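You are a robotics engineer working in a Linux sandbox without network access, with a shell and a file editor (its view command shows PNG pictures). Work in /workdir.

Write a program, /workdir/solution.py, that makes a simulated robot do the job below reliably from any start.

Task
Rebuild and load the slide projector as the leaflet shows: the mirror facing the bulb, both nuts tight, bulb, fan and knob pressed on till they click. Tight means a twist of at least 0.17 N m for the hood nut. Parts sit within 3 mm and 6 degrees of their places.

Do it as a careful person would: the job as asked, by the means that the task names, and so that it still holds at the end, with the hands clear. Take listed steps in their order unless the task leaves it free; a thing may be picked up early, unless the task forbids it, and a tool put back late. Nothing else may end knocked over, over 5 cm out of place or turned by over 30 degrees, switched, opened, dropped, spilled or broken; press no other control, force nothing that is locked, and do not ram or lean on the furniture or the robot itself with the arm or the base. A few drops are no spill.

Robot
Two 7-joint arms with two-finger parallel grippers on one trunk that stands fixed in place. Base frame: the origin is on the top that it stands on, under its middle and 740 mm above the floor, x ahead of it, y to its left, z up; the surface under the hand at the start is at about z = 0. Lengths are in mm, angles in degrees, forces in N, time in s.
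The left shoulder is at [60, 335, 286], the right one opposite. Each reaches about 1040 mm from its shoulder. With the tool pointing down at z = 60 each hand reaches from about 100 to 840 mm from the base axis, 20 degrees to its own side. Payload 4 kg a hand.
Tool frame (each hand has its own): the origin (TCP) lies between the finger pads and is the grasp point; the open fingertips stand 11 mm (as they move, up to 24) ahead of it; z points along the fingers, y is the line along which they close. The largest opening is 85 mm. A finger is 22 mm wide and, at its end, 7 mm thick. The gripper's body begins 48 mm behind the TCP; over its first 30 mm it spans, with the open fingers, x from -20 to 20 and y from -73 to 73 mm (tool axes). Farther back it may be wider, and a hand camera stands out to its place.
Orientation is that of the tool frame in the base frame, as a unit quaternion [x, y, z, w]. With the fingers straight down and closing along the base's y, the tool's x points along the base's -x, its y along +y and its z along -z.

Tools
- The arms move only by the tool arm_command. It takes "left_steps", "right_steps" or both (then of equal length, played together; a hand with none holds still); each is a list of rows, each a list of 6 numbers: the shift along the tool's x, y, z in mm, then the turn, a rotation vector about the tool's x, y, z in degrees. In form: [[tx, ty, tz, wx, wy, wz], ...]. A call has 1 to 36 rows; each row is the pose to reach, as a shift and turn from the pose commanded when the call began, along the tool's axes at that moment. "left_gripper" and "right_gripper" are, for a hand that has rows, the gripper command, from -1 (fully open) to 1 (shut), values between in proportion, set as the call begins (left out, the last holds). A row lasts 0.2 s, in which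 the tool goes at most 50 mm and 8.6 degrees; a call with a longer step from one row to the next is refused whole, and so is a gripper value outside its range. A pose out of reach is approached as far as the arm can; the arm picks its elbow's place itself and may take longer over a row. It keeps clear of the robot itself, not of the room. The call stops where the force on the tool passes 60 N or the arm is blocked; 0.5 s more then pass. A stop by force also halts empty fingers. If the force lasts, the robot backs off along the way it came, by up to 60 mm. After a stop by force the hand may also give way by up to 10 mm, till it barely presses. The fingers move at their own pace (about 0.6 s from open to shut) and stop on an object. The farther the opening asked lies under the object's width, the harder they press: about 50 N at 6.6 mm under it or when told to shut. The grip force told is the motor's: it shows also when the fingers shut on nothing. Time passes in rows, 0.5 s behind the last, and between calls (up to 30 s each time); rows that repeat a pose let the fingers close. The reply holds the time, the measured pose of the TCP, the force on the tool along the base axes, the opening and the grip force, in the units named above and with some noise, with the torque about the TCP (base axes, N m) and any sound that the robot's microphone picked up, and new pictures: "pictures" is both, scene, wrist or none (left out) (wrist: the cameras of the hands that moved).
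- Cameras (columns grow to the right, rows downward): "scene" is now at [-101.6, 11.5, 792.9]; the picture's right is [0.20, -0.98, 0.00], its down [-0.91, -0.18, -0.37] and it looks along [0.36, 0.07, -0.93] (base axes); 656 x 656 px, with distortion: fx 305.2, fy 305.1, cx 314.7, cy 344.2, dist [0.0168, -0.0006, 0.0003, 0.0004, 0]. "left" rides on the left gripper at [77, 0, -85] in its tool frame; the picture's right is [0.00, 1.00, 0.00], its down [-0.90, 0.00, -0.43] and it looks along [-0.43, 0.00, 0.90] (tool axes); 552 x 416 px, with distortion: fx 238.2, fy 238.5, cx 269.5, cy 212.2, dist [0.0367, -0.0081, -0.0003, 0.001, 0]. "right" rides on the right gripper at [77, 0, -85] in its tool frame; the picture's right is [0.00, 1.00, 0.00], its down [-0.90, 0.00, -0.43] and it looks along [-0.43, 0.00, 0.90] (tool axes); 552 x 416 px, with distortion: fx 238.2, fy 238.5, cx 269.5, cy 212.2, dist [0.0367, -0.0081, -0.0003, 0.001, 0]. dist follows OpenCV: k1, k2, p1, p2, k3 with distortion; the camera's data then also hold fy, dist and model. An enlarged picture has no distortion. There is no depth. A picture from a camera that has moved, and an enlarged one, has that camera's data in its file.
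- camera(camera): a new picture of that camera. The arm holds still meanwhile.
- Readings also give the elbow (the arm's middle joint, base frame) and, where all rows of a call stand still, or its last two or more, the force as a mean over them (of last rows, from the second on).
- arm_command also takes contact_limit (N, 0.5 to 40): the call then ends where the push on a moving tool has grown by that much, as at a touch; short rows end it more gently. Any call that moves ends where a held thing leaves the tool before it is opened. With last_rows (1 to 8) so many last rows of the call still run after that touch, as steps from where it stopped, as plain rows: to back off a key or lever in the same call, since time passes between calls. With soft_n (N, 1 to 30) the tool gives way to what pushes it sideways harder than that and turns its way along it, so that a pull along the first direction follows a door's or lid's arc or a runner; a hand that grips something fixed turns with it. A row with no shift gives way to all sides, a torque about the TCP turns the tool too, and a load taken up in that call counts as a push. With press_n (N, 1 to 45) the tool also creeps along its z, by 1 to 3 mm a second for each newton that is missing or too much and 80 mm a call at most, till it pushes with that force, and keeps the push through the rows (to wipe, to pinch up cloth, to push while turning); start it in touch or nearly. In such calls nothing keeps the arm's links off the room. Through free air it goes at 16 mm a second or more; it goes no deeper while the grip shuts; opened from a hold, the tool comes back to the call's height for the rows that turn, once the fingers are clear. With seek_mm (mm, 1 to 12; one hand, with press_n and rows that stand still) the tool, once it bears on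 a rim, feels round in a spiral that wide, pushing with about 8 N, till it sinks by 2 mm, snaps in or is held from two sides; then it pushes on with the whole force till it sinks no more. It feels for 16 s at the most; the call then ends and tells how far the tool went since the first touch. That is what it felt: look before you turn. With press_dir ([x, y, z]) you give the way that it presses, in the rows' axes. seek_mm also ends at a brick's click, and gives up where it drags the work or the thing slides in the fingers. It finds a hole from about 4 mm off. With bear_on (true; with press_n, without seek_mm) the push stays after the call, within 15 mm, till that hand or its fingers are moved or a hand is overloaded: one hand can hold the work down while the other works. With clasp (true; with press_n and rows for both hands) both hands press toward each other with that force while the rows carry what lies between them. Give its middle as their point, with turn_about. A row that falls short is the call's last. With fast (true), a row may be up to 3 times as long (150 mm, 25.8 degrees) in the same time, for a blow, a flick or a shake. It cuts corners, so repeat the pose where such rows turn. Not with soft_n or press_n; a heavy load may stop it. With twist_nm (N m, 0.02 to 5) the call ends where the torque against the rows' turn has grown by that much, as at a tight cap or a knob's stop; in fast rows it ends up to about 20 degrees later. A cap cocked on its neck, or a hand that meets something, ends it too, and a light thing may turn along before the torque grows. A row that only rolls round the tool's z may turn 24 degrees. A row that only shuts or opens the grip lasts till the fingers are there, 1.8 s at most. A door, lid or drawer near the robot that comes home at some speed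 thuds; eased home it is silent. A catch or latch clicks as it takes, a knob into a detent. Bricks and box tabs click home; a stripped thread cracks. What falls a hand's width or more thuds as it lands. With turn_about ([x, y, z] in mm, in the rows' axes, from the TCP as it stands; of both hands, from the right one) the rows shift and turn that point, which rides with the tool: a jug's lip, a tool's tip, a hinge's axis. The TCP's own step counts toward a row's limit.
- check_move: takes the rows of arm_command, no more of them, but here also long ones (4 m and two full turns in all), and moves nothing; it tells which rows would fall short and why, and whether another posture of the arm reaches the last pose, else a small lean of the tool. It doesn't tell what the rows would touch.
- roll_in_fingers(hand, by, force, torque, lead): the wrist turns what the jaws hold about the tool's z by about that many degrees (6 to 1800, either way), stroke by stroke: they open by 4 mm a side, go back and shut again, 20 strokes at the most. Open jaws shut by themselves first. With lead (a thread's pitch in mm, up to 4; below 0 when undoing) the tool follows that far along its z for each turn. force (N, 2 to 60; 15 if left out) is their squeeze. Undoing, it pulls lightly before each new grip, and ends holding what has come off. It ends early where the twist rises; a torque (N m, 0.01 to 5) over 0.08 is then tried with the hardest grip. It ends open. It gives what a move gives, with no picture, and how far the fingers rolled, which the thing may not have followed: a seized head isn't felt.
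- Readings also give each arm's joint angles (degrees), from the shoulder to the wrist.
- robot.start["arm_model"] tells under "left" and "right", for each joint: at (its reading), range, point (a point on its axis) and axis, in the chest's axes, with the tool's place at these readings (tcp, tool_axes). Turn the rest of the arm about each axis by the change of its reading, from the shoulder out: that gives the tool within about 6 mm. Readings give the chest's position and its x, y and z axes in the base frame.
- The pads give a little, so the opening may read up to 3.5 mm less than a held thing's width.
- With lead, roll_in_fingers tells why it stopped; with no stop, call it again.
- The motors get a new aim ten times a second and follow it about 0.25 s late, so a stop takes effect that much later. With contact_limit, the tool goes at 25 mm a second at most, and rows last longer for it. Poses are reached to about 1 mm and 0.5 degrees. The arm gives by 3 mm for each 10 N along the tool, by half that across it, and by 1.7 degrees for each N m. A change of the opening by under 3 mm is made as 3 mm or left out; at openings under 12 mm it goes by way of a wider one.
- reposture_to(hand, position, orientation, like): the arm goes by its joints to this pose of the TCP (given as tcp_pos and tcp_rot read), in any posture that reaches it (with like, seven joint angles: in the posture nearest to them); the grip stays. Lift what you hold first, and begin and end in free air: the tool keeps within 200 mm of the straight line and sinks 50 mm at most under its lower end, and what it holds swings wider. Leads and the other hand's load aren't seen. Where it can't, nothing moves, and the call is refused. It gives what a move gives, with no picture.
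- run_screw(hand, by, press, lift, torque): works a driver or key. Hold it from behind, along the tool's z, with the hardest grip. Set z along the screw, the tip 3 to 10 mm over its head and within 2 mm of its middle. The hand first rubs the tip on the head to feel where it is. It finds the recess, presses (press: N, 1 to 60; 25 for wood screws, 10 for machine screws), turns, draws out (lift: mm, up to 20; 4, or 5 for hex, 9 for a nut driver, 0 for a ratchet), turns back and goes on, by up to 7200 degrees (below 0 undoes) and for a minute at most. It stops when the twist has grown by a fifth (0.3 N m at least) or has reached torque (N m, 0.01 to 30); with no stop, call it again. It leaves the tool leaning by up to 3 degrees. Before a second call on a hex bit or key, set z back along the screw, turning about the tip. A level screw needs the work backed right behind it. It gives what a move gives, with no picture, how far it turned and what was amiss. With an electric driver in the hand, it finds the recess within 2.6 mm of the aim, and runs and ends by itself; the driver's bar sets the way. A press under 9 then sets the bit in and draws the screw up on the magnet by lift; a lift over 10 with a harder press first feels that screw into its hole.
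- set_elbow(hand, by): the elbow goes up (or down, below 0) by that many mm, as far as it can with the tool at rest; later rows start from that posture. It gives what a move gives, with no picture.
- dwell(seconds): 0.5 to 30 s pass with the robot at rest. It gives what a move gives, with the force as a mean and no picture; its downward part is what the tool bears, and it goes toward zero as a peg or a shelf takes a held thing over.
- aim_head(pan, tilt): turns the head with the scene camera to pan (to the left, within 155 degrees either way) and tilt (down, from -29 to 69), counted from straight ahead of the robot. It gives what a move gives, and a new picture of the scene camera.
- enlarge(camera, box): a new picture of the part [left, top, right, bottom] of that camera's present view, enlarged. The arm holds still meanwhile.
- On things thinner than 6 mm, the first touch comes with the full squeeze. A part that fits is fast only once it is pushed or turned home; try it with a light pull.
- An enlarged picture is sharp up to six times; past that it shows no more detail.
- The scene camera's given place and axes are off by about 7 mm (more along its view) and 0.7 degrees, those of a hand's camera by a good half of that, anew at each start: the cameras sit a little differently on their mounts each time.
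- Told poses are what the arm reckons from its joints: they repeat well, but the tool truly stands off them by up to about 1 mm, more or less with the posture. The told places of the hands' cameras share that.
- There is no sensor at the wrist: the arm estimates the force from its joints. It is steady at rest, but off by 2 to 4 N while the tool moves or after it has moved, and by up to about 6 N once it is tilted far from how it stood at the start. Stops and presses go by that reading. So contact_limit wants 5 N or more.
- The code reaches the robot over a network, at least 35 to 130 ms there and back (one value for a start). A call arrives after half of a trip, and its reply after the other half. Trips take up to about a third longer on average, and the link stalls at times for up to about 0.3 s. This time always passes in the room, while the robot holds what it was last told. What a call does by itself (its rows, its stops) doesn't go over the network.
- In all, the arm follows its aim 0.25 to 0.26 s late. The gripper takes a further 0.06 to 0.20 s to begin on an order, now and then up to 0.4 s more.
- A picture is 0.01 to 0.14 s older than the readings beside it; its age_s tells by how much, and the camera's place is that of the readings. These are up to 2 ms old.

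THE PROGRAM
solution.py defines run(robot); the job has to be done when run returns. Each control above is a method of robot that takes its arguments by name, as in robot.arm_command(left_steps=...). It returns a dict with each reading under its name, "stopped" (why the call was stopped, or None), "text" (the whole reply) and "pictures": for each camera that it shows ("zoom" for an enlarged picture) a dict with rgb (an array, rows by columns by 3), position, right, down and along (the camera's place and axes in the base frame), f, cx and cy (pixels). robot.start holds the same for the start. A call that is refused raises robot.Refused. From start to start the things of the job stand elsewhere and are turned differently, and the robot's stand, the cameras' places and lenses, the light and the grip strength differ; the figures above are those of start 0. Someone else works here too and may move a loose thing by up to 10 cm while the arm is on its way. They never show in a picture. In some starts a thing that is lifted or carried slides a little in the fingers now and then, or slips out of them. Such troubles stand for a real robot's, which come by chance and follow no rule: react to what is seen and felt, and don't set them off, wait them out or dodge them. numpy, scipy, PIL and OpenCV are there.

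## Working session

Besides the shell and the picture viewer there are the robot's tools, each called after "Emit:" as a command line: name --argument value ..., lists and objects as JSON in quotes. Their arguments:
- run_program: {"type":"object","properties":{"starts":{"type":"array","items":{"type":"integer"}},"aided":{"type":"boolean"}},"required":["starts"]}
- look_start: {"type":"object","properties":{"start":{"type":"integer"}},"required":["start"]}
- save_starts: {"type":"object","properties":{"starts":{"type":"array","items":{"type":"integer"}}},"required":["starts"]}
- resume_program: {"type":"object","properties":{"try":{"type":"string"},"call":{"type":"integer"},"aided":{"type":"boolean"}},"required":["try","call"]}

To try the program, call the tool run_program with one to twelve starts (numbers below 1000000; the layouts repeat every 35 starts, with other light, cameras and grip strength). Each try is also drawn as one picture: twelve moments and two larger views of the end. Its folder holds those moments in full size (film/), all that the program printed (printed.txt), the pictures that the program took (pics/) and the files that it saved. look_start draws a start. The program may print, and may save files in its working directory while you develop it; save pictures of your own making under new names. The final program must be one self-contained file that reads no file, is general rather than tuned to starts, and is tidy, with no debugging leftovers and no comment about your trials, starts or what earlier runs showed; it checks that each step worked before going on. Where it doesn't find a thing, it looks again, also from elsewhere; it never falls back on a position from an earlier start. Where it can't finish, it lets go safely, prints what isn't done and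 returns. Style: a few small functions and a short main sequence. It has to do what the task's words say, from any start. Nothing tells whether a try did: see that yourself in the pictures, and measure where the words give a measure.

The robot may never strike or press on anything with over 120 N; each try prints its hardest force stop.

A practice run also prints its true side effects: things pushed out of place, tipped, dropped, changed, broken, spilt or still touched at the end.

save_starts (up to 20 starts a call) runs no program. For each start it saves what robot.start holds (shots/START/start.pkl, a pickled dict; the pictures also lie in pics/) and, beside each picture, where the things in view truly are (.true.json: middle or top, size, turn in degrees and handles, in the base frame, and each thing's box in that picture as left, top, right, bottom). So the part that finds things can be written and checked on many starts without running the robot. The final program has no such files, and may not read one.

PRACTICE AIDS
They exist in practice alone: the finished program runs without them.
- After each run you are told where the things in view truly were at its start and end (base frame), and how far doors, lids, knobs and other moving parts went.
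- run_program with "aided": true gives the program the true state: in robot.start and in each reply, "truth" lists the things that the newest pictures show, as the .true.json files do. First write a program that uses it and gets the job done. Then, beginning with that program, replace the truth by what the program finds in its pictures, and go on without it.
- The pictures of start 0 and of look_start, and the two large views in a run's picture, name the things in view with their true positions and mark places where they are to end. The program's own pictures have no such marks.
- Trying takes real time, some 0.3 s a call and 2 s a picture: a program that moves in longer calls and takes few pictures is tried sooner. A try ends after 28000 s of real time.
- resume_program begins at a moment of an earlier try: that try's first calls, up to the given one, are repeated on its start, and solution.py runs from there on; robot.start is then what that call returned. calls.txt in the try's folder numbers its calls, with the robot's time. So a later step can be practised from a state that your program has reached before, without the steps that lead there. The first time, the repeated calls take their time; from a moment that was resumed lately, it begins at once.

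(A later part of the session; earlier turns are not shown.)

```bash
cd /workdir; cat src/f_job.py
```

```text
# ---------------------------------------------------------------- looking

NUDGES = [shift(*nudge) for nudge in [(0, 0), *3.6 * circle(6), *2 * circle(6)[:, ::-1]]]


class Lookout:
    """The two arms, moving their cameras over the table."""

    def __init__(self, robot):
        self.arms, self.table = (Arm(robot, 'left', 1), Arm(robot, 'right', -1)), Table()

    def load(self, arm):
        return [thing for thing in self.table.known() if thing.base is arm]

    def go(self, arm, goal, **options):
        """Swing one arm to goal, or as near above it as is clear, with the other one out of its way."""
        relief = self.table.relief(self.arms)
        for each in self.arms:
            if each is not arm or arm.twisted(110) and not self.load(arm):
                each.park(relief)
        load = [apply(part.local, np.r_[part.shape.corners, part.shape.scatter(600)[0]]) for part in self.load(arm)]
        arm.swing(goal, relief, load, min([45] + [part.pace for part in self.load(arm)]), **options)

    def survey(self):
        """Pictures of the whole table from both hands, from slightly different places each time."""
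        pictures = []
        for arm in self.arms:
            own = []
            for x, y, yaw in ((380, 450, 90), (380, 30, 90), (330, 200, 0)):
                tool = down(180 + yaw * arm.side, 9)
                eye = [x, y * arm.side, 500] + RANDOM.uniform(-25, 25, 3) * [1, 1, 0]
                self.go(arm, at(eye - apply(tool, CAMERA[:3, 3]), tool), opening=85)
                own += [arm.enlarge([left, 0, left + 331, 250]) for left in (0, 221)]
            if arm.mat is None:
                arm.mat = mat_tone(own)
            pictures += own
        return pictures

    def views(self, arm, point, distance, turns, tilts, relief):
        """Reachable poses from which the camera sees point above the fingers, each with its strain."""
        way, found = point - shoulder(arm.side), []
        for turned, tilt in itertools.product(turns, tilts):
            tool = down(np.degrees(np.arctan2(way[1], way[0])) + 180 + turned, tilt)
            tool = at(point - apply(tool @ CAMERA, [0, -.34 * distance, .94 * distance]), tool)
            strain = arm.strain(tool, 85, relief)
            if strain < np.inf and relief.clearance(apply(tool, hand_points(85)), 15) > 15:
                sight = np.linspace(point, apply(tool, CAMERA[:3, 3]), 60)[5:]
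                found.append((strain + 5 * (relief.clearance(sight, 0) < 0), tool))
        return found

    def look_round(self, point, distance, but=()):
        """Pictures of what lies round a point, from three sides."""
        relief = self.table.relief([*self.arms, *but])
        choices = {arm: self.views(arm, point, distance, range(-120, 121, 30), (-30, -15, 0, 15, 30), relief) for arm in self.arms}
        arm = max(choices, key=lambda arm: sum(strain < 6 for strain, _ in choices[arm]) + len(choices[arm]) / 9 + 6 * (arm.off(arm.rest) > 20))
        if len(choices[arm]) < 3:
            return self.look_round(point, distance + 50, but) if distance < 420 else self.survey()
        pictures, seen = [], [np.array([0, 0, -9])]
        for _ in range(3):
            _, tool = max(choices[arm], key=lambda view: min(.7, *(norm(view[1][:3, 2] - way) for way in seen))
                          - view[0] / 25 - arm.off(view[1]) / 1000)
            self.go(arm, tool, opening=85)
            pictures.append(arm.enlarge([104, 0, 435, 250]))
            seen.append(tool[:3, 2])
        return pictures

    def calibrate(self, arm):
        """Find how the camera sits on its hand, from views all round the projector's body. Tells whether that worked."""
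        body, pictures, relief = self.table.body, [], self.table.relief([])
        for turned, distance, tilt in ((-100, 400, 10), (-100, 250, -10), (0, 330, 25), (0, 250, 0), (100, 250, 10), (100, 400, -10)):
            views = self.views(arm, apply(body.pose, [0, 0, 50]), distance, [turned], [tilt, -tilt, tilt + 15, tilt - 15], relief)
            for _, tool in views[:1]:
                self.go(arm, tool)
                pictures.append(arm.enlarge([104, 0, 435, 250]))
        share, eye, pose = best(fit_camera(body.pose @ flip, pictures) for flip in EITHER_WAY)
        log('calibrate', arm.name, len(pictures), share, untwist(inv(CAMERA) @ eye), pose)  #dev
        if share > .45 and len(pictures) > 2:
            arm.eye = eye
            body.put(pose)
        return arm.eye is eye

    def get_ready(self):
        """Calibrate the cameras and find all things."""
        table = self.table
        for arm in self.arms:
            arm.reposture(arm.rest)
        for _ in range(3):
            pictures = self.survey()
            table.measure_mat(pictures)
            for thing in (table.body, table.leaflet):
                thing.put(table.find(thing, pictures)[1])
            if all(self.calibrate(arm) for arm in self.arms[::-1]):
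                break
        else:
            raise Trouble('the projector is not clearly seen')
        table.take_stock(pictures, table.loose[1:])
        for thing in table.loose:
            if thing.local is None:
                self.locate(thing, pictures, needed=bool(thing.grips) or thing in table.racks)
        for thing in (table.mirror, table.hood):
            self.locate(thing, trust=0)

    def locate(self, thing, overview=None, trust=TRUST, needed=True):
        """Find a thing anew, by a close look where it should be or where a look at the whole table shows it."""
        aim = None if thing.local is None else thing.middle
        for least in (.8, .7, .7, .6, .5):
            pictures = self.look_round(aim, 230 + np.ptp(thing.shape.corners) / 2, [thing]) if aim is not None else overview or self.survey()
            merit, pose = self.table.find(thing, pictures, bool(thing.grips))
            seen, overview = apply(pose, thing.shape.corners.mean(0)), None
            away = np.inf if aim is None else norm(seen - aim)
            log('locate', thing.name, merit, away, pose, pictures=pictures, shape=thing.shape, pose=pose)  #dev
            if away < 90 and self.table.accept(thing, merit, pose, pictures, least, trust):
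                return
            aim = seen if merit > .55 or merit > .3 and away > 15 else None
        if needed:
            raise Trouble(f'the {thing.name} is not to be seen', thing)

    def refit(self, thing, picture):
        """Correct the pose of a thing by a picture from close by."""
        self.table.expect([picture], [thing])
        shape = self.table.figure(thing)
        merit, pose = best(judge(shape, nudge @ thing.pose, [picture], [4, 4, .5, .1, .1, 6], (6, 4, 3, 2, 1.5, 1)) for nudge in NUDGES[:7])
        log('refit', thing.name, merit, pose[:3, 3] - thing.pose[:3, 3], untwist(pose @ inv(thing.pose))[3:], picture=picture, shape=shape, pose=pose)  #dev
        if merit < .5:
            raise Trouble(f'the {thing.name} is not where it was', thing)
        thing.put(pose, thing.base)

    def pin(self, thing, pictures):
        """Correct the pose of the body, the magazine or a rack by close pictures, first with all that is joined to it."""
        root = thing.base or thing
        self.table.expect(pictures, [root])
        start, figure = at([*root.pose[:2, 3], 0], root.pose), self.table.figure(root)
        fits = [level(figure, start @ nudge, pictures) for nudge in NUDGES]
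        merit, pose = best((share - norm((pose - start)[:3, 3]) / 30, pose) for share, pose in fits)
        log('there', root.name, merit, untwist(inv(start) @ pose)[[0, 1, 2, 5]])  #dev
        if merit < .25:
            raise Trouble(f'the {root.name} is not where it was', root)
        root.put(pose)
        if thing.base:
            thing.local = min(self.table.seats[thing].local @ EITHER_WAY, key=lambda way: norm(way - thing.local))
        for picture in pictures:
            picture.expect([other.shape.moved(other.pose) for other in self.table.known() if other is not thing])
        share, pose = level(thing.shape, thing.pose, pictures)
        log('pin', thing.name, share, untwist(inv(thing.pose) @ pose)[[0, 1, 2, 5]], pictures=pictures, shape=thing.shape, pose=pose)  #dev
        thing.put(pose, thing.base)

    def sight(self, arm, grip, part, base=None):
        """See how the part sits in the fingers, where it may have slid or turned, and where base stands."""
        if not grip.holds(arm.opening):
            raise Trouble('it slipped out of the fingers')
        picture = arm.enlarge([117, 105, 422, 335])
        self.table.expect([picture], [part])
        merit, pose = fit_held(part, arm.pose @ shift(z=fingertip(grip.width) - 5), picture)
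        log('held', part.name, merit, untwist(inv(arm.pose) @ pose @ inv(part.local)), picture=picture, shape=part.shape, pose=pose)  #dev
        if merit < .42:
            raise Trouble('it does not show in the fingers')
        part.put(pose, arm)
        truth(part, arm)  #dev
        if base:
            self.pin(base, [picture])

    def inspect(self, arm, part):
        """See that a part just let go is in its seat."""
        self.go(arm, shift(z=25) @ arm.pose)
        picture = arm.enlarge([117, 80, 422, 310])
        self.table.expect([picture], [part])
        merit, pose = judge(part.shape, part.pose, [picture], [1, 1, 1, .5, .5, .5], (2, 1.5, 1, .7))
        log('inspect', part.name, merit, (pose - part.pose)[:3, 3], picture=picture, shape=part.shape, pose=pose)  #dev
        truth(part, arm)  #dev
        if merit < .5:
            raise Trouble(f'the {part.name} does not show in its place', self.table.body)


def fit_held(part, pads, picture):
    """The merit and the pose of the best match for a part between the pads, looking farther afield if need be."""
    def fit(x, z, turned):
        start = twist([x, 0, z, 0, turned, 0]) @ held
        step, _, share = align(part.shape, [picture], lambda step, picture: picture.view @ pads @ twist(step) @ start,
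                               [1.5, .5, 1.5, 1, 3, 1], (2, 1.5, 1, .7))
        pose, change = pads @ twist(step) @ start, untwist(twist(step) @ start @ inv(held))
        return share + likeness(part.shape, pose[None], [picture], 300, True)[0] / 2 - norm(change / np.repeat([80, 250], 3)), pose

    held = inv(pads) @ part.pose
    fits = [fit(*-pads[2, [0, 2]] * slid, turned) for slid in (0, 2.5, 5, 8, 11) for turned in (0, 6, -6, 13, -13)]
    if best(fits)[0] < .85:
        fits += [(merit - .12, pose) for merit, pose in itertools.starmap(fit, RANDOM.normal(size=(200, 3)) * [6, 6, 18])]
    return best(fits)


def fit_camera(pose, pictures):
    """The share of edges found, the camera's pose on its hand and the body's pose that explain pictures of the body."""
    eye = CAMERA
    for shape, reaches in ((BASE + FITTINGS, (20, 14, 10, 7, 5, 3)), (FITTINGS, (3, 2, 1.5, 1.2, 1.2))):
        x, _, share = align(shape, pictures, lambda x, picture: inv(picture.tool @ eye @ twist(x[:6])) @ pose @ twist([*x[6:9], 0, 0, x[9]]),
                            [3, 3, 10, .5, .5, .5, 10, 10, 1, 3], reaches)
        eye, pose = eye @ twist(x[:6]), pose @ twist([*x[6:9], 0, 0, x[9]])
    return share, eye, pose


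# ---------------------------------------------------------------- taking and placing

DETOUR = 5


class Fitter(Lookout):
    """The two arms, putting parts in their seats."""

    def __init__(self, robot):
        super().__init__(robot)
        self.misses, self.source = Counter(), None

    def strains(self, part, pose, relief, spare):
        """For each arm, grip and spin, the strain of holding the part at pose with the fingers open by spare."""
        return np.array([[[arm.strain(pose @ spin @ grip.tool, grip.opening(spare), relief) for spin in part.spins]
                          for grip in part.grips] for arm in self.arms])

    def plan(self, part):
        """The first leg of a part's easiest way to its seat: the arm, the grip, the seat to go to and the part's spin at both ends."""
        relief, seats = self.table.relief([part]), [self.table.seats[part]]
        costs = np.array([[grip.cost + 3 * self.misses[arm, grip] for grip in part.grips] for arm in self.arms])
        first = self.strains(part, part.pose, relief, WIDE) + costs[..., None]
        onward = self.strains(part, seats[0].pose(seats[0].short), relief, LOOSE)[None]
        if (first.min(2) + onward[0].min(2)).min() > DETOUR + 5:
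            seats += self.table.stops(part, relief)
            there = np.array([self.strains(part, stop.pose(), relief, WIDE) for stop in seats[1:]]).reshape(-1, *first.shape)
            for _ in range(3):
                further = (there.min(3) + costs + onward.min((0, 3))).min((1, 2))
                onward = np.r_[onward[:1], there + DETOUR + further[:, None, None, None]]
        total = first.min(2) + onward.min(3)
        seat, arm, grip = np.unravel_index(total.argmin(), total.shape)
        log('plan', part.name, total.min(), first[arm, grip].min(), self.arms[arm].name, grip, seat and (getattr(seats[seat].base, 'name', ''), untwist(seats[seat].pose()).round()))  #dev
        if total.min() == np.inf:
            raise Trouble(f'the {part.name} is out of reach', self.table.body)
        return (self.arms[arm], part.grips[grip], seats[seat],
                part.spins[first[arm, grip].argmin()], part.spins[onward[seat, arm, grip].argmin()])

    def take(self, arm, grip, part, spin):
        """Look closely at a part, and pick it up."""
        self.go(arm, part.pose @ spin @ grip.tool @ shift(z=-100), opening=grip.opening(WIDE))
        root = part.base if part.base in self.table.racks else part
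        self.refit(root, arm.look(apply(root.pose, self.table.figure(root).corners)))
        tool = part.pose @ spin @ grip.tool
        start = tool @ shift(*tool[2, :3] * [25, 0, 25])
        self.go(arm, start)
        arm.creep(start)
        if arm.feel(tool, 8, 5) and arm.off(tool) > 3:
            raise Trouble(f'the fingers met something beside the {part.name}', root)
        arm.grip(0)
        if not grip.holds(arm.opening):
            raise Trouble(f'the {part.name} is not in the fingers', root)
        seat, base, pose = self.table.seats[part], part.base, part.pose
        held, self.source = inv(arm.pose) @ pose @ spin, arm.pose
        part.base, part.local = arm, shift(y=-(held @ grip.tool)[1, 3]) @ held
        if arm.feel((shift(*seat.way * (seat.depth + 4)) if base is seat.base else shift(z=30)) @ arm.pose, 14, 3):
            arm.move(self.source)
            self.let_go(arm, part, grip.opening(LOOSE), pose, base)
            raise Trouble(f'the {part.name} is stuck', self.table.body)

    def insert(self, arm, grip, part, seat, spin):
        """Bring the held part to a seat by sight and lead it in, feeling round where it lands on a rim."""
        def tool(gap):
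            return seat.pose(gap) @ spin @ inv(part.local)

        entry, clicks = seat.depth + 4, arm.clicks
        self.go(arm, shift(z=35) @ tool(entry))
        self.sight(arm, grip, part, seat.base)
        for _ in range(3):
            turned = norm(untwist(grip.tool @ part.local)[3:])
            if turned > 10 and arm.strain(tool(seat.short), grip.opening(LOOSE), self.table.relief([part])) == np.inf:
                raise Trouble('it has turned too far in the fingers')
            arm.creep(shift(z=10) @ tool(entry))
            self.sight(arm, grip, part, seat.base)
            arm.creep(tool(entry))
            arm.feel(tool(seat.short - seat.force), seat.force)
            if seat.gap(part.pose) > seat.entered - 1:
                arm.seek(-seat.way)
            gap, part.fast = seat.gap(part.pose), seat.clicks and arm.clicks > clicks
            log('gap', part.name, gap, (inv(seat.pose()) @ part.pose)[:3, 3], part.fast)  #dev
            entered = seat.short - 7 < gap < seat.entered and norm((part.pose - seat.pose(gap))[:3, 3]) < 6
            if part.fast or entered or arm.feel(shift(*seat.way * (entry - gap)) @ arm.pose, 14, 5):
                return self.let_go(arm, part, grip.opening(LOOSE), seat.landing(gap), seat.base)
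        raise Trouble(f'the {part.name} does not go in', *filter(None, [seat.base]))

    def let_go(self, arm, part, opening, pose, base=None):
        part.put(pose, base)
        arm.grip(opening)
        arm.reach(shift(z=45) @ arm.pose, step=8)

    def carry(self, part):
        """Take a part to its seat, or to a stop on its way there."""
        arm, grip, seat, spin, last_spin = self.plan(part)
        self.misses[arm, grip] += 1
        self.take(arm, grip, part, spin)
        self.insert(arm, grip, part, seat, last_spin)
        self.misses[arm, grip] -= 1
        if seat.base is None:
            self.locate(part)
        elif seat.holds(part) and not part.fast:
            self.inspect(arm, part)

    def easiest(self, part, ways):
        """The arm and the pose of its tool for the least awkward of these grips on a part."""
        relief = self.table.relief([part])
        options = [(arm.strain(part.pose @ grip.tool, grip.opening(WIDE), relief) + (arm.off(arm.rest) < 20), arm, part.pose @ grip.tool)
                   for arm in self.arms for grip in ways]
        strain, arm, tool = min(options, key=lambda option: option[0])
        if strain == np.inf:
            raise Trouble(f'the {part.name} is out of reach', self.table.body)
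        return arm, tool

    def press(self, part):
        """Push a part home with shut fingers, harder each time till it clicks or is there."""
        seat, top = self.table.seats[part], part.shape.corners[:, 2].max()
        arm, tool = self.easiest(part, grips(0, 5, (top, top + 22), (0, 15, -15, 90, -90), range(0, 360, 30)))
        before, clicks, start = seat.gap(part.pose), arm.clicks, shift(*seat.way * 16) @ tool
        self.go(arm, start, opening=0)
        arm.creep(start)
        for force, step in ((16, 2), (30, 2), (40, 5)) if seat.clicks else ((16 if seat.upright else 8, 2),):
            arm.feel(shift(*seat.way * -(before + force)) @ tool, force, step)
            gap = before + (arm.pose - tool)[:3, 3] @ seat.way
            log('press', force, gap, arm.clicks - clicks)  #dev
            if arm.clicks > clicks:
                break
        part.fast = seat.clicks and (arm.clicks > clicks or abs(gap) < 2)
        part.put(seat.pose(gap * (gap > 2 and not part.fast)), seat.base)
        arm.reach(start, shift(z=15) @ start, step=10)
        if gap < -5 or not seat.holds(part):
            raise Trouble(f'the {part.name} does not go home', self.table.body)

    def tighten(self, nut):
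        """Run a nut down its stud till it is tight."""
        seat = self.table.seats[nut]
        arm, tool = self.easiest(nut, grips(24.5, 11, (4.5, 30), [0], range(0, 360, 15)))
        self.go(arm, shift(z=15) @ tool, opening=34)
        arm.creep(shift(z=15) @ tool, tool)
        for _ in range(5):
            arm.call('roll_in_fingers', hand=arm.name, by=1800, force=15, torque=.24, lead=1)
            if arm.reply['stopped']:
                break
        gap = seat.gap(nut.pose) + (arm.pose - tool)[2, 3]
        log('tighten', gap, arm.reply['stopped'])  #dev
        nut.fast = 'torque asked' in str(arm.reply['stopped']) and gap < 3
        nut.put(seat.pose(0 if nut.fast else max(gap, 0)), seat.base)
        arm.reach(shift(z=30) @ arm.pose, step=8)
        if not nut.fast:
            raise Trouble(f'the {nut.name} is not tight')

    def free_hands(self):
        """Set down what a hand still holds where it came from, and raise both hands."""
        for arm in self.arms:
            for part in self.load(arm):
                if arm.opening > 1:
                    with suppress(Trouble):
                        self.go(arm, self.source)
                    with suppress(Trouble):
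                        arm.feel(at([*arm.pose[:2, 3], 0], arm.pose), 8)
                part.put(shift(z=-self.table.relief([part]).clearance(apply(part.pose, part.shape.corners), 0)) @ part.pose)
            if arm.off(arm.rest) > 20:
                arm.grip(min(max(arm.opening + 7, 12.5), 85))
                arm.move(shift(z=np.clip(220 - arm.pose[2, 3], 1, 150)) @ arm.pose, step=15)

    def install(self, *parts):
        for part in parts:
            self.bring_home(part)

    def bring_home(self, part, doubtful=()):
        """Bring a part into its seat for good, looking again and trying anew after each mishap."""
        seat, presses = self.table.seats[part], 0
        for _ in range(20):
            try:
                if doubtful:
                    self.free_hands()
                    for thing in dict.fromkeys(doubtful):
                        self.locate(thing)
                    doubtful = ()
                if seat.holds(part):
                    return
                if part.base is not seat.base or presses == 2:
                    presses = 0
                    self.carry(part)
                elif seat.screws:
                    self.tighten(part)
                else:
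                    presses += 1
                    self.press(part)
            except Trouble as trouble:
                print(f'{part.name}: {trouble}')
                log('trouble', part.name, trouble, [thing.name for thing in trouble.things])  #dev
                doubtful = *trouble.things, part
        raise Trouble(f'the {part.name} is not in its place')

    def review(self, *parts):
        """Look over parts that were put in, and put right what has come out or stands the wrong way round."""
        for _ in range(2):
            pictures = self.look_round(np.mean([part.middle for part in parts], 0), 280)
            with suppress(Trouble):
                self.pin(self.table.seats[parts[-1]].base, pictures)
            doubtful = [part for part in parts if not self.table.confirm(part, pictures)]
            log('review', [part.name for part in doubtful], pictures=pictures)  #dev
            if not doubtful:
                return
            for part in doubtful:
                self.bring_home(part, [self.table.body, part])

    def stand_down(self):
        with suppress(Trouble):
            self.free_hands()
        for arm in self.arms:
            with suppress(Trouble):
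                arm.park(self.table.relief(self.arms))
```

```bash
cd /workdir; cat src/a_geo.py src/b_shapes.py
```

```text
"""Rebuild and load the slide projector. Lengths are in mm, angles in degrees, poses 4 x 4 matrices."""
import itertools
from collections import Counter
from contextlib import suppress
from functools import cached_property, lru_cache

import cv2
import numpy as np
from numpy.linalg import inv, norm
from scipy.ndimage import maximum_filter1d
from scipy.optimize import linear_sum_assignment
from scipy.spatial.transform import Rotation


class Trouble(Exception):
    """A step did not go as planned; things names those that may not be where they were thought to be."""

    def __init__(self, text, *things):
        super().__init__(text)
        self.things = things


# ---------------------------------------------------------------- poses

def shift(x=0, y=0, z=0):
    T = np.eye(4)
    T[:3, 3] = x, y, z
    return T


def twist(v):
    """The pose with shift v[:3] and rotation vector v[3:]."""
    T = shift(*v[:3])
    T[:3, :3] = cv2.Rodrigues(np.radians(np.array(v[3:], float)))[0]
    return T


def untwist(T):
    return np.r_[T[:3, 3], Rotation.from_matrix(T[:3, :3]).as_rotvec(degrees=True)]


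def turn(x=0, y=0, z=0):
    return twist([0, 0, 0, x, y, z])


def at(point, T=np.eye(4)):
    """The orientation of T, placed at point."""
    T = T.copy()
    T[:3, 3] = point
    return T


def apply(T, points):
    return np.asarray(points) @ T[:3, :3].T + T[:3, 3]


def down(yaw=0, tilt=0):
    """The tool pointing down, turned by yaw and leaning by tilt about its closing line."""
    return turn(z=yaw) @ turn(y=180 + tilt)


UPPER_ARM, FOREARM, HAND = 421, 314.4, 309.5


def shoulder(side):
    return np.array([60, 335 * side, 286])


def wrist(side, T):
    """The way from the shoulder to the wrist for the tool at T."""
    return T[:3, 3] - HAND * T[:3, 2] - shoulder(side)


def arm_angles(way, tip):
    """Heading, lift and bend of an arm, elbow up, that puts the point tip of its forearm at way from the shoulder."""
    out, length = np.sqrt(max(way[0] ** 2 + way[1] ** 2 - tip[1] ** 2, 1)), np.hypot(tip[0], tip[2])
    span = np.clip(np.hypot(out, way[2]), abs(UPPER_ARM - length) + 1, UPPER_ARM + length - 1)
    return np.degrees([np.arctan2(way[1], way[0]) - np.arctan2(tip[1], out),
                       np.arctan2(out, way[2]) - np.arccos((UPPER_ARM ** 2 + span ** 2 - length ** 2) / (2 * UPPER_ARM * span)),
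                       np.arccos((span ** 2 - UPPER_ARM ** 2 - length ** 2) / (2 * UPPER_ARM * length)) - np.arctan2(tip[0], tip[2])])


def joints(side, T):
    """The joint angles that reach T with the elbow up."""
    heading, lift, bend = arm_angles(wrist(side, T), (0, 0, FOREARM))
    R = turn(y=-lift - bend) @ turn(z=-heading) @ T
    a, b, c = np.degrees([np.arctan2(R[1, 2], R[0, 2]), np.arccos(np.clip(R[2, 2], -1, 1)), np.arctan2(-R[2, 1], R[2, 0])])
    return np.array([-side * heading, lift, 0, bend, side * a, b, side * c])


def tool_at(side, point, q):
    """The tool's pose at point, or as near as the arm gets, when the three joints of the wrist stand at q."""
    hand = shift(z=FOREARM) @ turn(z=side * q[0]) @ turn(y=q[1]) @ turn(z=side * q[2] + 180) @ shift(z=HAND)
    heading, lift, bend = arm_angles(point - shoulder(side), hand[:3, 3])
    return shift(*shoulder(side)) @ turn(z=heading) @ turn(y=lift) @ shift(z=UPPER_ARM) @ turn(y=np.clip(bend, 15, 143)) @ hand


# ---------------------------------------------------------------- shapes

class Shape:
    """Painted quads, with the edges between them and the normals on both sides of each edge."""

    def __init__(self, *arrays):
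        self.quads, self.normals, self.paints, self.edges, self.sides, self.marked = self.arrays = arrays

    def __add__(self, other):
        return union([self, other])

    def moved(self, T):
        R = T[:3, :3].T
        return Shape(apply(T, self.quads), self.normals @ R, self.paints, apply(T, self.edges), self.sides @ R, self.marked)

    @cached_property
    def corners(self):
        """The outermost points."""
        points = self.quads.reshape(-1, 3)
        return np.unique(points[(points @ np.transpose(list(itertools.product((-1, 0, 1), repeat=3)))).argmax(0)], axis=0)

    def painted(self, paint):
        return Shape(self.quads, self.normals, np.full(len(self.paints), paint), *self.arrays[3:])

    def scatter(self, count=None, gap=None):
        """Points spread over the surface, with their normals and paints."""
        a, b, c, d = self.quads.transpose(1, 0, 2)
        area = np.cumsum(norm(np.cross(c - a, d - b), axis=1) / 2)
        count = count or int(area[-1] / gap ** 2)
        face = np.searchsorted(area, (np.arange(count) + .5) / count * area[-1])
        u, v = (np.arange(count) * [[.7548777], [.5698403]] % 1)[..., None]
        points = (a[face] * (1 - u) + b[face] * u) * (1 - v) + (d[face] * (1 - u) + c[face] * u) * v
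        return points, self.normals[face], self.paints[face]


def union(shapes):
    return Shape(*map(np.concatenate, zip(*(shape.arrays for shape in shapes))))


def skin(rings, paints):
    """The surface over a stack of rings of points, with one paint or one for each band."""
    rings = np.array(rings, float)
    ahead = np.roll(rings, -1, 1)
    quads = np.stack([rings[:-1], ahead[:-1], ahead[1:], rings[1:]], 2)
    N = np.cross(quads[:, :, 2] - quads[:, :, 0], quads[:, :, 3] - quads[:, :, 1])
    N /= norm(N, axis=2, keepdims=True)
    paints = np.broadcast_to(np.array(paints.split())[:, None], N.shape[:2])
    edges = np.r_[np.stack([rings[:-1], rings[1:]], 2), np.stack([rings, ahead], 2)]
    sides = np.r_[np.stack([np.roll(N, 1, 1), N], 2), np.stack([np.r_[N[:1], N], np.r_[N, N[-1:]]], 2)]
    marked = (sides[:, :, 0] * sides[:, :, 1]).sum(2) < .855
    marked[len(N):] |= np.r_[paints, [[''] * N.shape[1]]] != np.r_[[[''] * N.shape[1]], paints]
    real = norm(edges[:, :, 0] - edges[:, :, 1], axis=2) > 1e-3
    return Shape(quads.reshape(-1, 4, 3), N.reshape(-1, 3), paints.ravel(), edges[real], sides[real], marked[real])


def circle(n):
    angles = np.arange(n) * 2 * np.pi / n
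    return np.c_[np.cos(angles), np.sin(angles)]


def lathe(profile, paints, n=32):
    """A body of revolution about z; the profile of (radius, height) runs up the outside."""
    return skin([np.c_[r * circle(n), [z] * n] for r, z in profile], paints)


def slab(x, y, profile, paints):
    """Like lathe, for a rectangle of half sizes x and y; the profile gives (inset, height)."""
    return skin([np.c_[SQUARE * np.maximum([x - inset, y - inset], 0) * (inset < 99), [z] * 4] for inset, z in profile], paints)


def block(x0, x1, y0, y1, z0, z1, paint):
    return slab((x1 - x0) / 2, (y1 - y0) / 2, [(99, z0), (0, z0), (0, z1), (99, z1)], paint).moved(shift((x0 + x1) / 2, (y0 + y1) / 2))


def ridge(x0, x1, y0, y1, z0, z1, bevels, paint):
    """A block without a bottom, whose top is bevelled at its (x0, x1, y0, y1) sides."""
    foot = np.array([x0, x1, y0, y1], float)
    top = foot + np.multiply(bevels, [1, -1, 1, -1])
    levels = (foot, z0), (foot, z1 - 1.6 * max(bevels)), (top, z1), (np.repeat([x0 + x1, y0 + y1], 2) / 2, z1)
    return skin([np.c_[r[[1, 0, 0, 1]], r[[3, 3, 2, 2]], [z] * 4] for r, z in levels], paint)


def twice(shape):
    return shape + shape.moved(turn(z=180))


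def tray(length, width, height, slots, gap, paint):
    """Side walls and the dividers between slots, for a rack or the magazine."""
    ends = np.r_[-length, np.repeat(slots, 2) + np.tile([-gap, gap], len(slots)), length].reshape(-1, 2)
    dividers = union(ridge(a, b, 3 - width, width - 3, 0, height, (2, 2, 0, 0), paint) for a, b in ends)
    return dividers + twice(ridge(-length, length, width - 3, width, 0, height, (0, 0, 1.1, 0), paint))


def plate(thickness, rim, window, paint):
    """A frame that stands across x; its rim and its window are rings of points."""
    rings = [np.c_[[side * thickness / 2] * len(ring), ring] for side in (-1, 1) for ring in [0 * window, window, rim][::-side]]
    return skin(rings, f'any {paint} {paint} {paint} any')


def disc(radius, paint):
    return lathe([(radius, 0), (0, 0)], paint, 24)


def patch(x, y, paint):
    return slab(x, y, [(0, 0), (99, 0)], paint)


SQUARE = np.array([[1, 1], [-1, 1], [-1, -1], [1, -1]])
ALONG_X = turn(y=90)
AXIS = 40
FAN_SHAFT, SOCKET, KNOB_SHAFT, FRAME = (-116, AXIS), (-49, AXIS), (99, -55), (-36, -56)
STUDS = (-135, 74), (15, 3)
OPTIC_SLOTS = -77, -21, 3, 27
SLIDE_SLOTS = np.arange(-45, 46, 18)

SHAFT = lathe([(8, 40), (8, 44), (3, 44), (3, 54), (2, 55), (0, 55)], 'grey grey steel steel steel', 20)
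POSTS = twice(ridge(-6.43, 6.43, 23.5, 26.57, 40, 60, (0, 0, 1.2, 0), 'steel')
              + ridge(3.35, 6.43, 19.5, 23.5, 40, 60, (1.2, 0, 0, 0), 'steel')
              + ridge(-6.43, -3.35, 19.5, 23.5, 40, 60, (0, 1.2, 0, 0), 'steel'))
BASE = skin([np.c_[(np.repeat(SQUARE, 4, 0) * [146, 91] + r * circle(12)[(np.arange(16) - np.arange(16) // 4) % 12]) * (r > 0), [z] * 16]
             for r, z in [(1, 4), (3.1, 5.3), (4, 7.5), (4, 36.5), (3.1, 38.7), (1.8, 39.7), (.1, 40), (0, 40)]], 'beige')
FITTINGS = union([
    SHAFT.moved(shift(*FAN_SHAFT)), SHAFT.moved(shift(*KNOB_SHAFT)),
    lathe([(11, 40), (11, 48), (6.25, 48), (6.25, 40), (0, 40)], 'white white any any').moved(shift(*SOCKET)),
    *(POSTS.moved(shift(x, AXIS)) for x in OPTIC_SLOTS),
    *(lathe([(2.8, 40), (2.8, 114), (2, 115), (0, 115)], 'steel', 16).moved(shift(*stud)) for stud in STUDS),
    block(49, 55, 10, 22, 40, 94, 'grey'), block(49, 55, 58, 70, 40, 94, 'grey'),
    block(49, 55, 22, 58, 79, 94, 'grey'), block(49, 55, 22, 58, 40, 51, 'grey'),
    lathe([(20.45, 73.1), (25.2, 73.1), (25.2, 109.2), (20.45, 109.2), (20.45, 73.1)], 'grey').moved(shift(0, AXIS, 65) @ ALONG_X),
    slab(59.8, 33.2, [(0, 40), (0, 48), (2.5, 48), (4, 46.5), (4, 40)], 'grey').moved(shift(*FRAME))])

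FAN = lathe([(0, 0), (22, 0), (22, 3), (8, 3), (8, 31), (7, 32), (0, 32)], 'orange') + union(
    block(8, 21.5, -.7, .7, 3, 15, 'orange').moved(turn(z=45 * i)) for i in range(8))
BULB = lathe([(0, 0), (4, 0), (6, 2), (6, 14), (9, 18), (9, 42), (7, 46), (0, 46)], 'steel steel steel cream cream cream cream')
KNOB = lathe([(0, 0), (14, 0), (14, 16.5), (12.5, 18), (10, 18), (0, 18)], 'black black black black steel')
NUT = lathe([(3.3, 0), (7, 0), (7, 4), (12.3, 4), (12.3, 14), (3.3, 14), (3.3, 0)], 'brass brass brass brass brass any')
LENS = lathe([(0, -35), (18.5, -35), (20, -33.5), (20, 9), (23.45, 9), (23.45, 34), (22.45, 35), (17.8, 35), (0, 35)],
             'steel steel steel black black black black any')
HOOD_HOLES = union(disc(3.8, 'black').moved(shift(*hole, 62.05)) for hole in ((-81.5, 34), (68.5, -37)))
HOOD = union([
    block(-94.75, 94.75, -47.1, 47.1, 59, 62, 'grey'), block(-94.75, -91.75, -44.1, 44.1, 0, 59, 'grey'),
    block(-94.75, 94.75, 44.1, 47.1, 0, 59, 'grey'), block(-94.75, 94.75, -47.1, -44.1, 0, 59, 'grey'),
    slab(30, 12, [(0, 62), (0, 80), (99, 80)], 'any white'),
    *(patch(1.75, 8.4, 'black').moved(shift(6.75 * i - 23.6, 0, 80.05)) for i in range(8)),
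    HOOD_HOLES])
MAGAZINE = tray(55, 28.55, 26, SLIDE_SLOTS, 1.8, 'pale') + union(patch(1.8, 25.5, 'black').moved(shift(x, 0, 22.8)) for x in SLIDE_SLOTS)
SLIDES = {colour: plate(3, SQUARE * 25, SQUARE * [18, 12], colour) for colour in ('white', 'blue', 'yellow', 'green', 'red', 'orange')}
LANDSCAPE = twice(union(patch(2.5, 18, paint).moved(shift(1.5, 0, z) @ ALONG_X) for paint, z in (('sky', 9.5), ('hill', -9.5))))
MIRROR, FILTER, CONDENSER = (plate(6, 23 * circle(24) / abs(circle(24)).max(1, keepdims=True), 17.75 * circle(24), colour)
                             for colour in ('red', 'green', 'black'))
MIRROR_FACES = disc(17, 'shine').moved(ALONG_X @ shift(z=3)) + disc(17, 'dull').moved(turn(y=-90) @ shift(z=3))
SLIDE_RACK_SLOTS, OPTIC_RACK_SLOTS = np.arange(-80, 81, 32), np.arange(-54, 55, 36)
SLIDE_RACK = tray(93.7, 28.5, 20, SLIDE_RACK_SLOTS, 1.9, 'wood')
OPTIC_RACK = tray(73.5, 26.5, 20, OPTIC_RACK_SLOTS, 3.4, 'wood')
STAND = lathe([(22, 0), (22, 5), (12, 5), (12, 14), (6, 14), (0, 14)], 'wood wood wood wood any')
CRADLE = block(-30.7, 30.7, -23.7, 23.7, 0, 4, 'wood') + union(block(-30.7, 5, y, y + 8, 4, 14, 'wood') for y in (-23.7, 15.7))
LEAFLET = slab(1.5, 212, [(0, z) for z in np.linspace(0, 302, 16)], 'paper').moved(turn(y=30)) + block(3, 200, -212, 212, 0, 2, 'paper')
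MAST = -25, 0
TRUNK = union([lathe([(50, 0), (50, 75), (0, 75)], 'any', 16), block(-60, 45, -30, 30, 75, 130, 'any'),
               lathe([(25, 130), (25, 700)], 'any', 8).moved(shift(*MAST)),
               *(lathe([(48, 0), (52, 330), (0, 330)], 'any', 16).moved(shift(60, y)) for y in (-335, 335))])


def fingertip(opening):
    """How far the fingers end ahead of the TCP."""
    return np.interp(opening, [0, 25, 45, 60, 75, 85], [24, 24, 22, 19, 15, 11])


def hand_boxes(opening):
    """Boxes round the fingers, gripper, camera and wrist in the tool frame, as x0, x1, y0, y1, z0, z1."""
    h, tip = opening / 2, fingertip(opening)
    finger = [(-11, 11, h, h + 7, tip - 38, tip), (-7.5, 7.5, h + 7, h + 13, tip - 40, tip - 6),
              (-18, 18, h, h + 31, tip - 55, tip - 38), (-20, 20, 0, 62 + h / 3, -90, tip - 47)]
    return np.array(finger + [(a, b, -d, -c, e, f) for a, b, c, d, e, f in finger]
                    + [(-46, 46, -46, 46, -350, -85), (-57, 98, -18, 18, -117, -80), (0, 80, -45, 45, -165, -135)])


@lru_cache
def hand_points(opening):
    """Points in the tool frame all over the hand and the way that its pads close, close-set on the fingers."""
    boxes = hand_boxes(opening)
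    boxes[[0, 4], [2, 3]] += -9, 9
    boxes = [block(*box, 'any') for box in boxes]
    return np.vstack([np.r_[box.corners, box.scatter(gap=2.5 if box.corners[:, 2].max() > -22 else 7)[0]] for box in boxes])


class Relief:
    """How high a shape stands over the table, in cells of 1 mm, with margins of several widths round it."""
    CORNER, SIZE, MARGINS = (-300, -1000), (1300, 2000), (0, 1, 3, 8, 15)

    def __init__(self, shape):
        self.tenths = {0: np.zeros(self.SIZE[::-1], np.uint16)}
        tops = shape.quads[..., 2].max(1)
        for i in np.argsort(tops):
            cv2.fillConvexPoly(self.tenths[0], np.int32((shape.quads[i, :, :2] - self.CORNER) * 16), float(10 * tops[i]), shift=4)

    def cells(self, points):
        return tuple(np.clip(points[:, :2] - self.CORNER + .5, 0, np.subtract(self.SIZE, 1)).astype(int).T[::-1])

    def under(self, points, margin):
        if margin not in self.tenths:
            self.tenths[margin] = cv2.dilate(self.tenths[0], cv2.getStructuringElement(cv2.MORPH_ELLIPSE, (2 * margin + 1,) * 2))
        return self.tenths[margin][self.cells(points)] / 10

    def room(self, points):
        """How far each point is from the nearest thing."""
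        return cv2.distanceTransform(np.uint8(self.tenths[0] == 0), cv2.DIST_L2, 3)[self.cells(points)]

    def clearance(self, points, margin):
        return (points[:, 2] - self.under(points, margin)).min()

    def unrest(self, points):
        """How far the points of a thing would be sunk into the table or afloat in the air."""
        return max(-points[:, 2].min() - 1, self.clearance(points, 3) - 2, 0)
```

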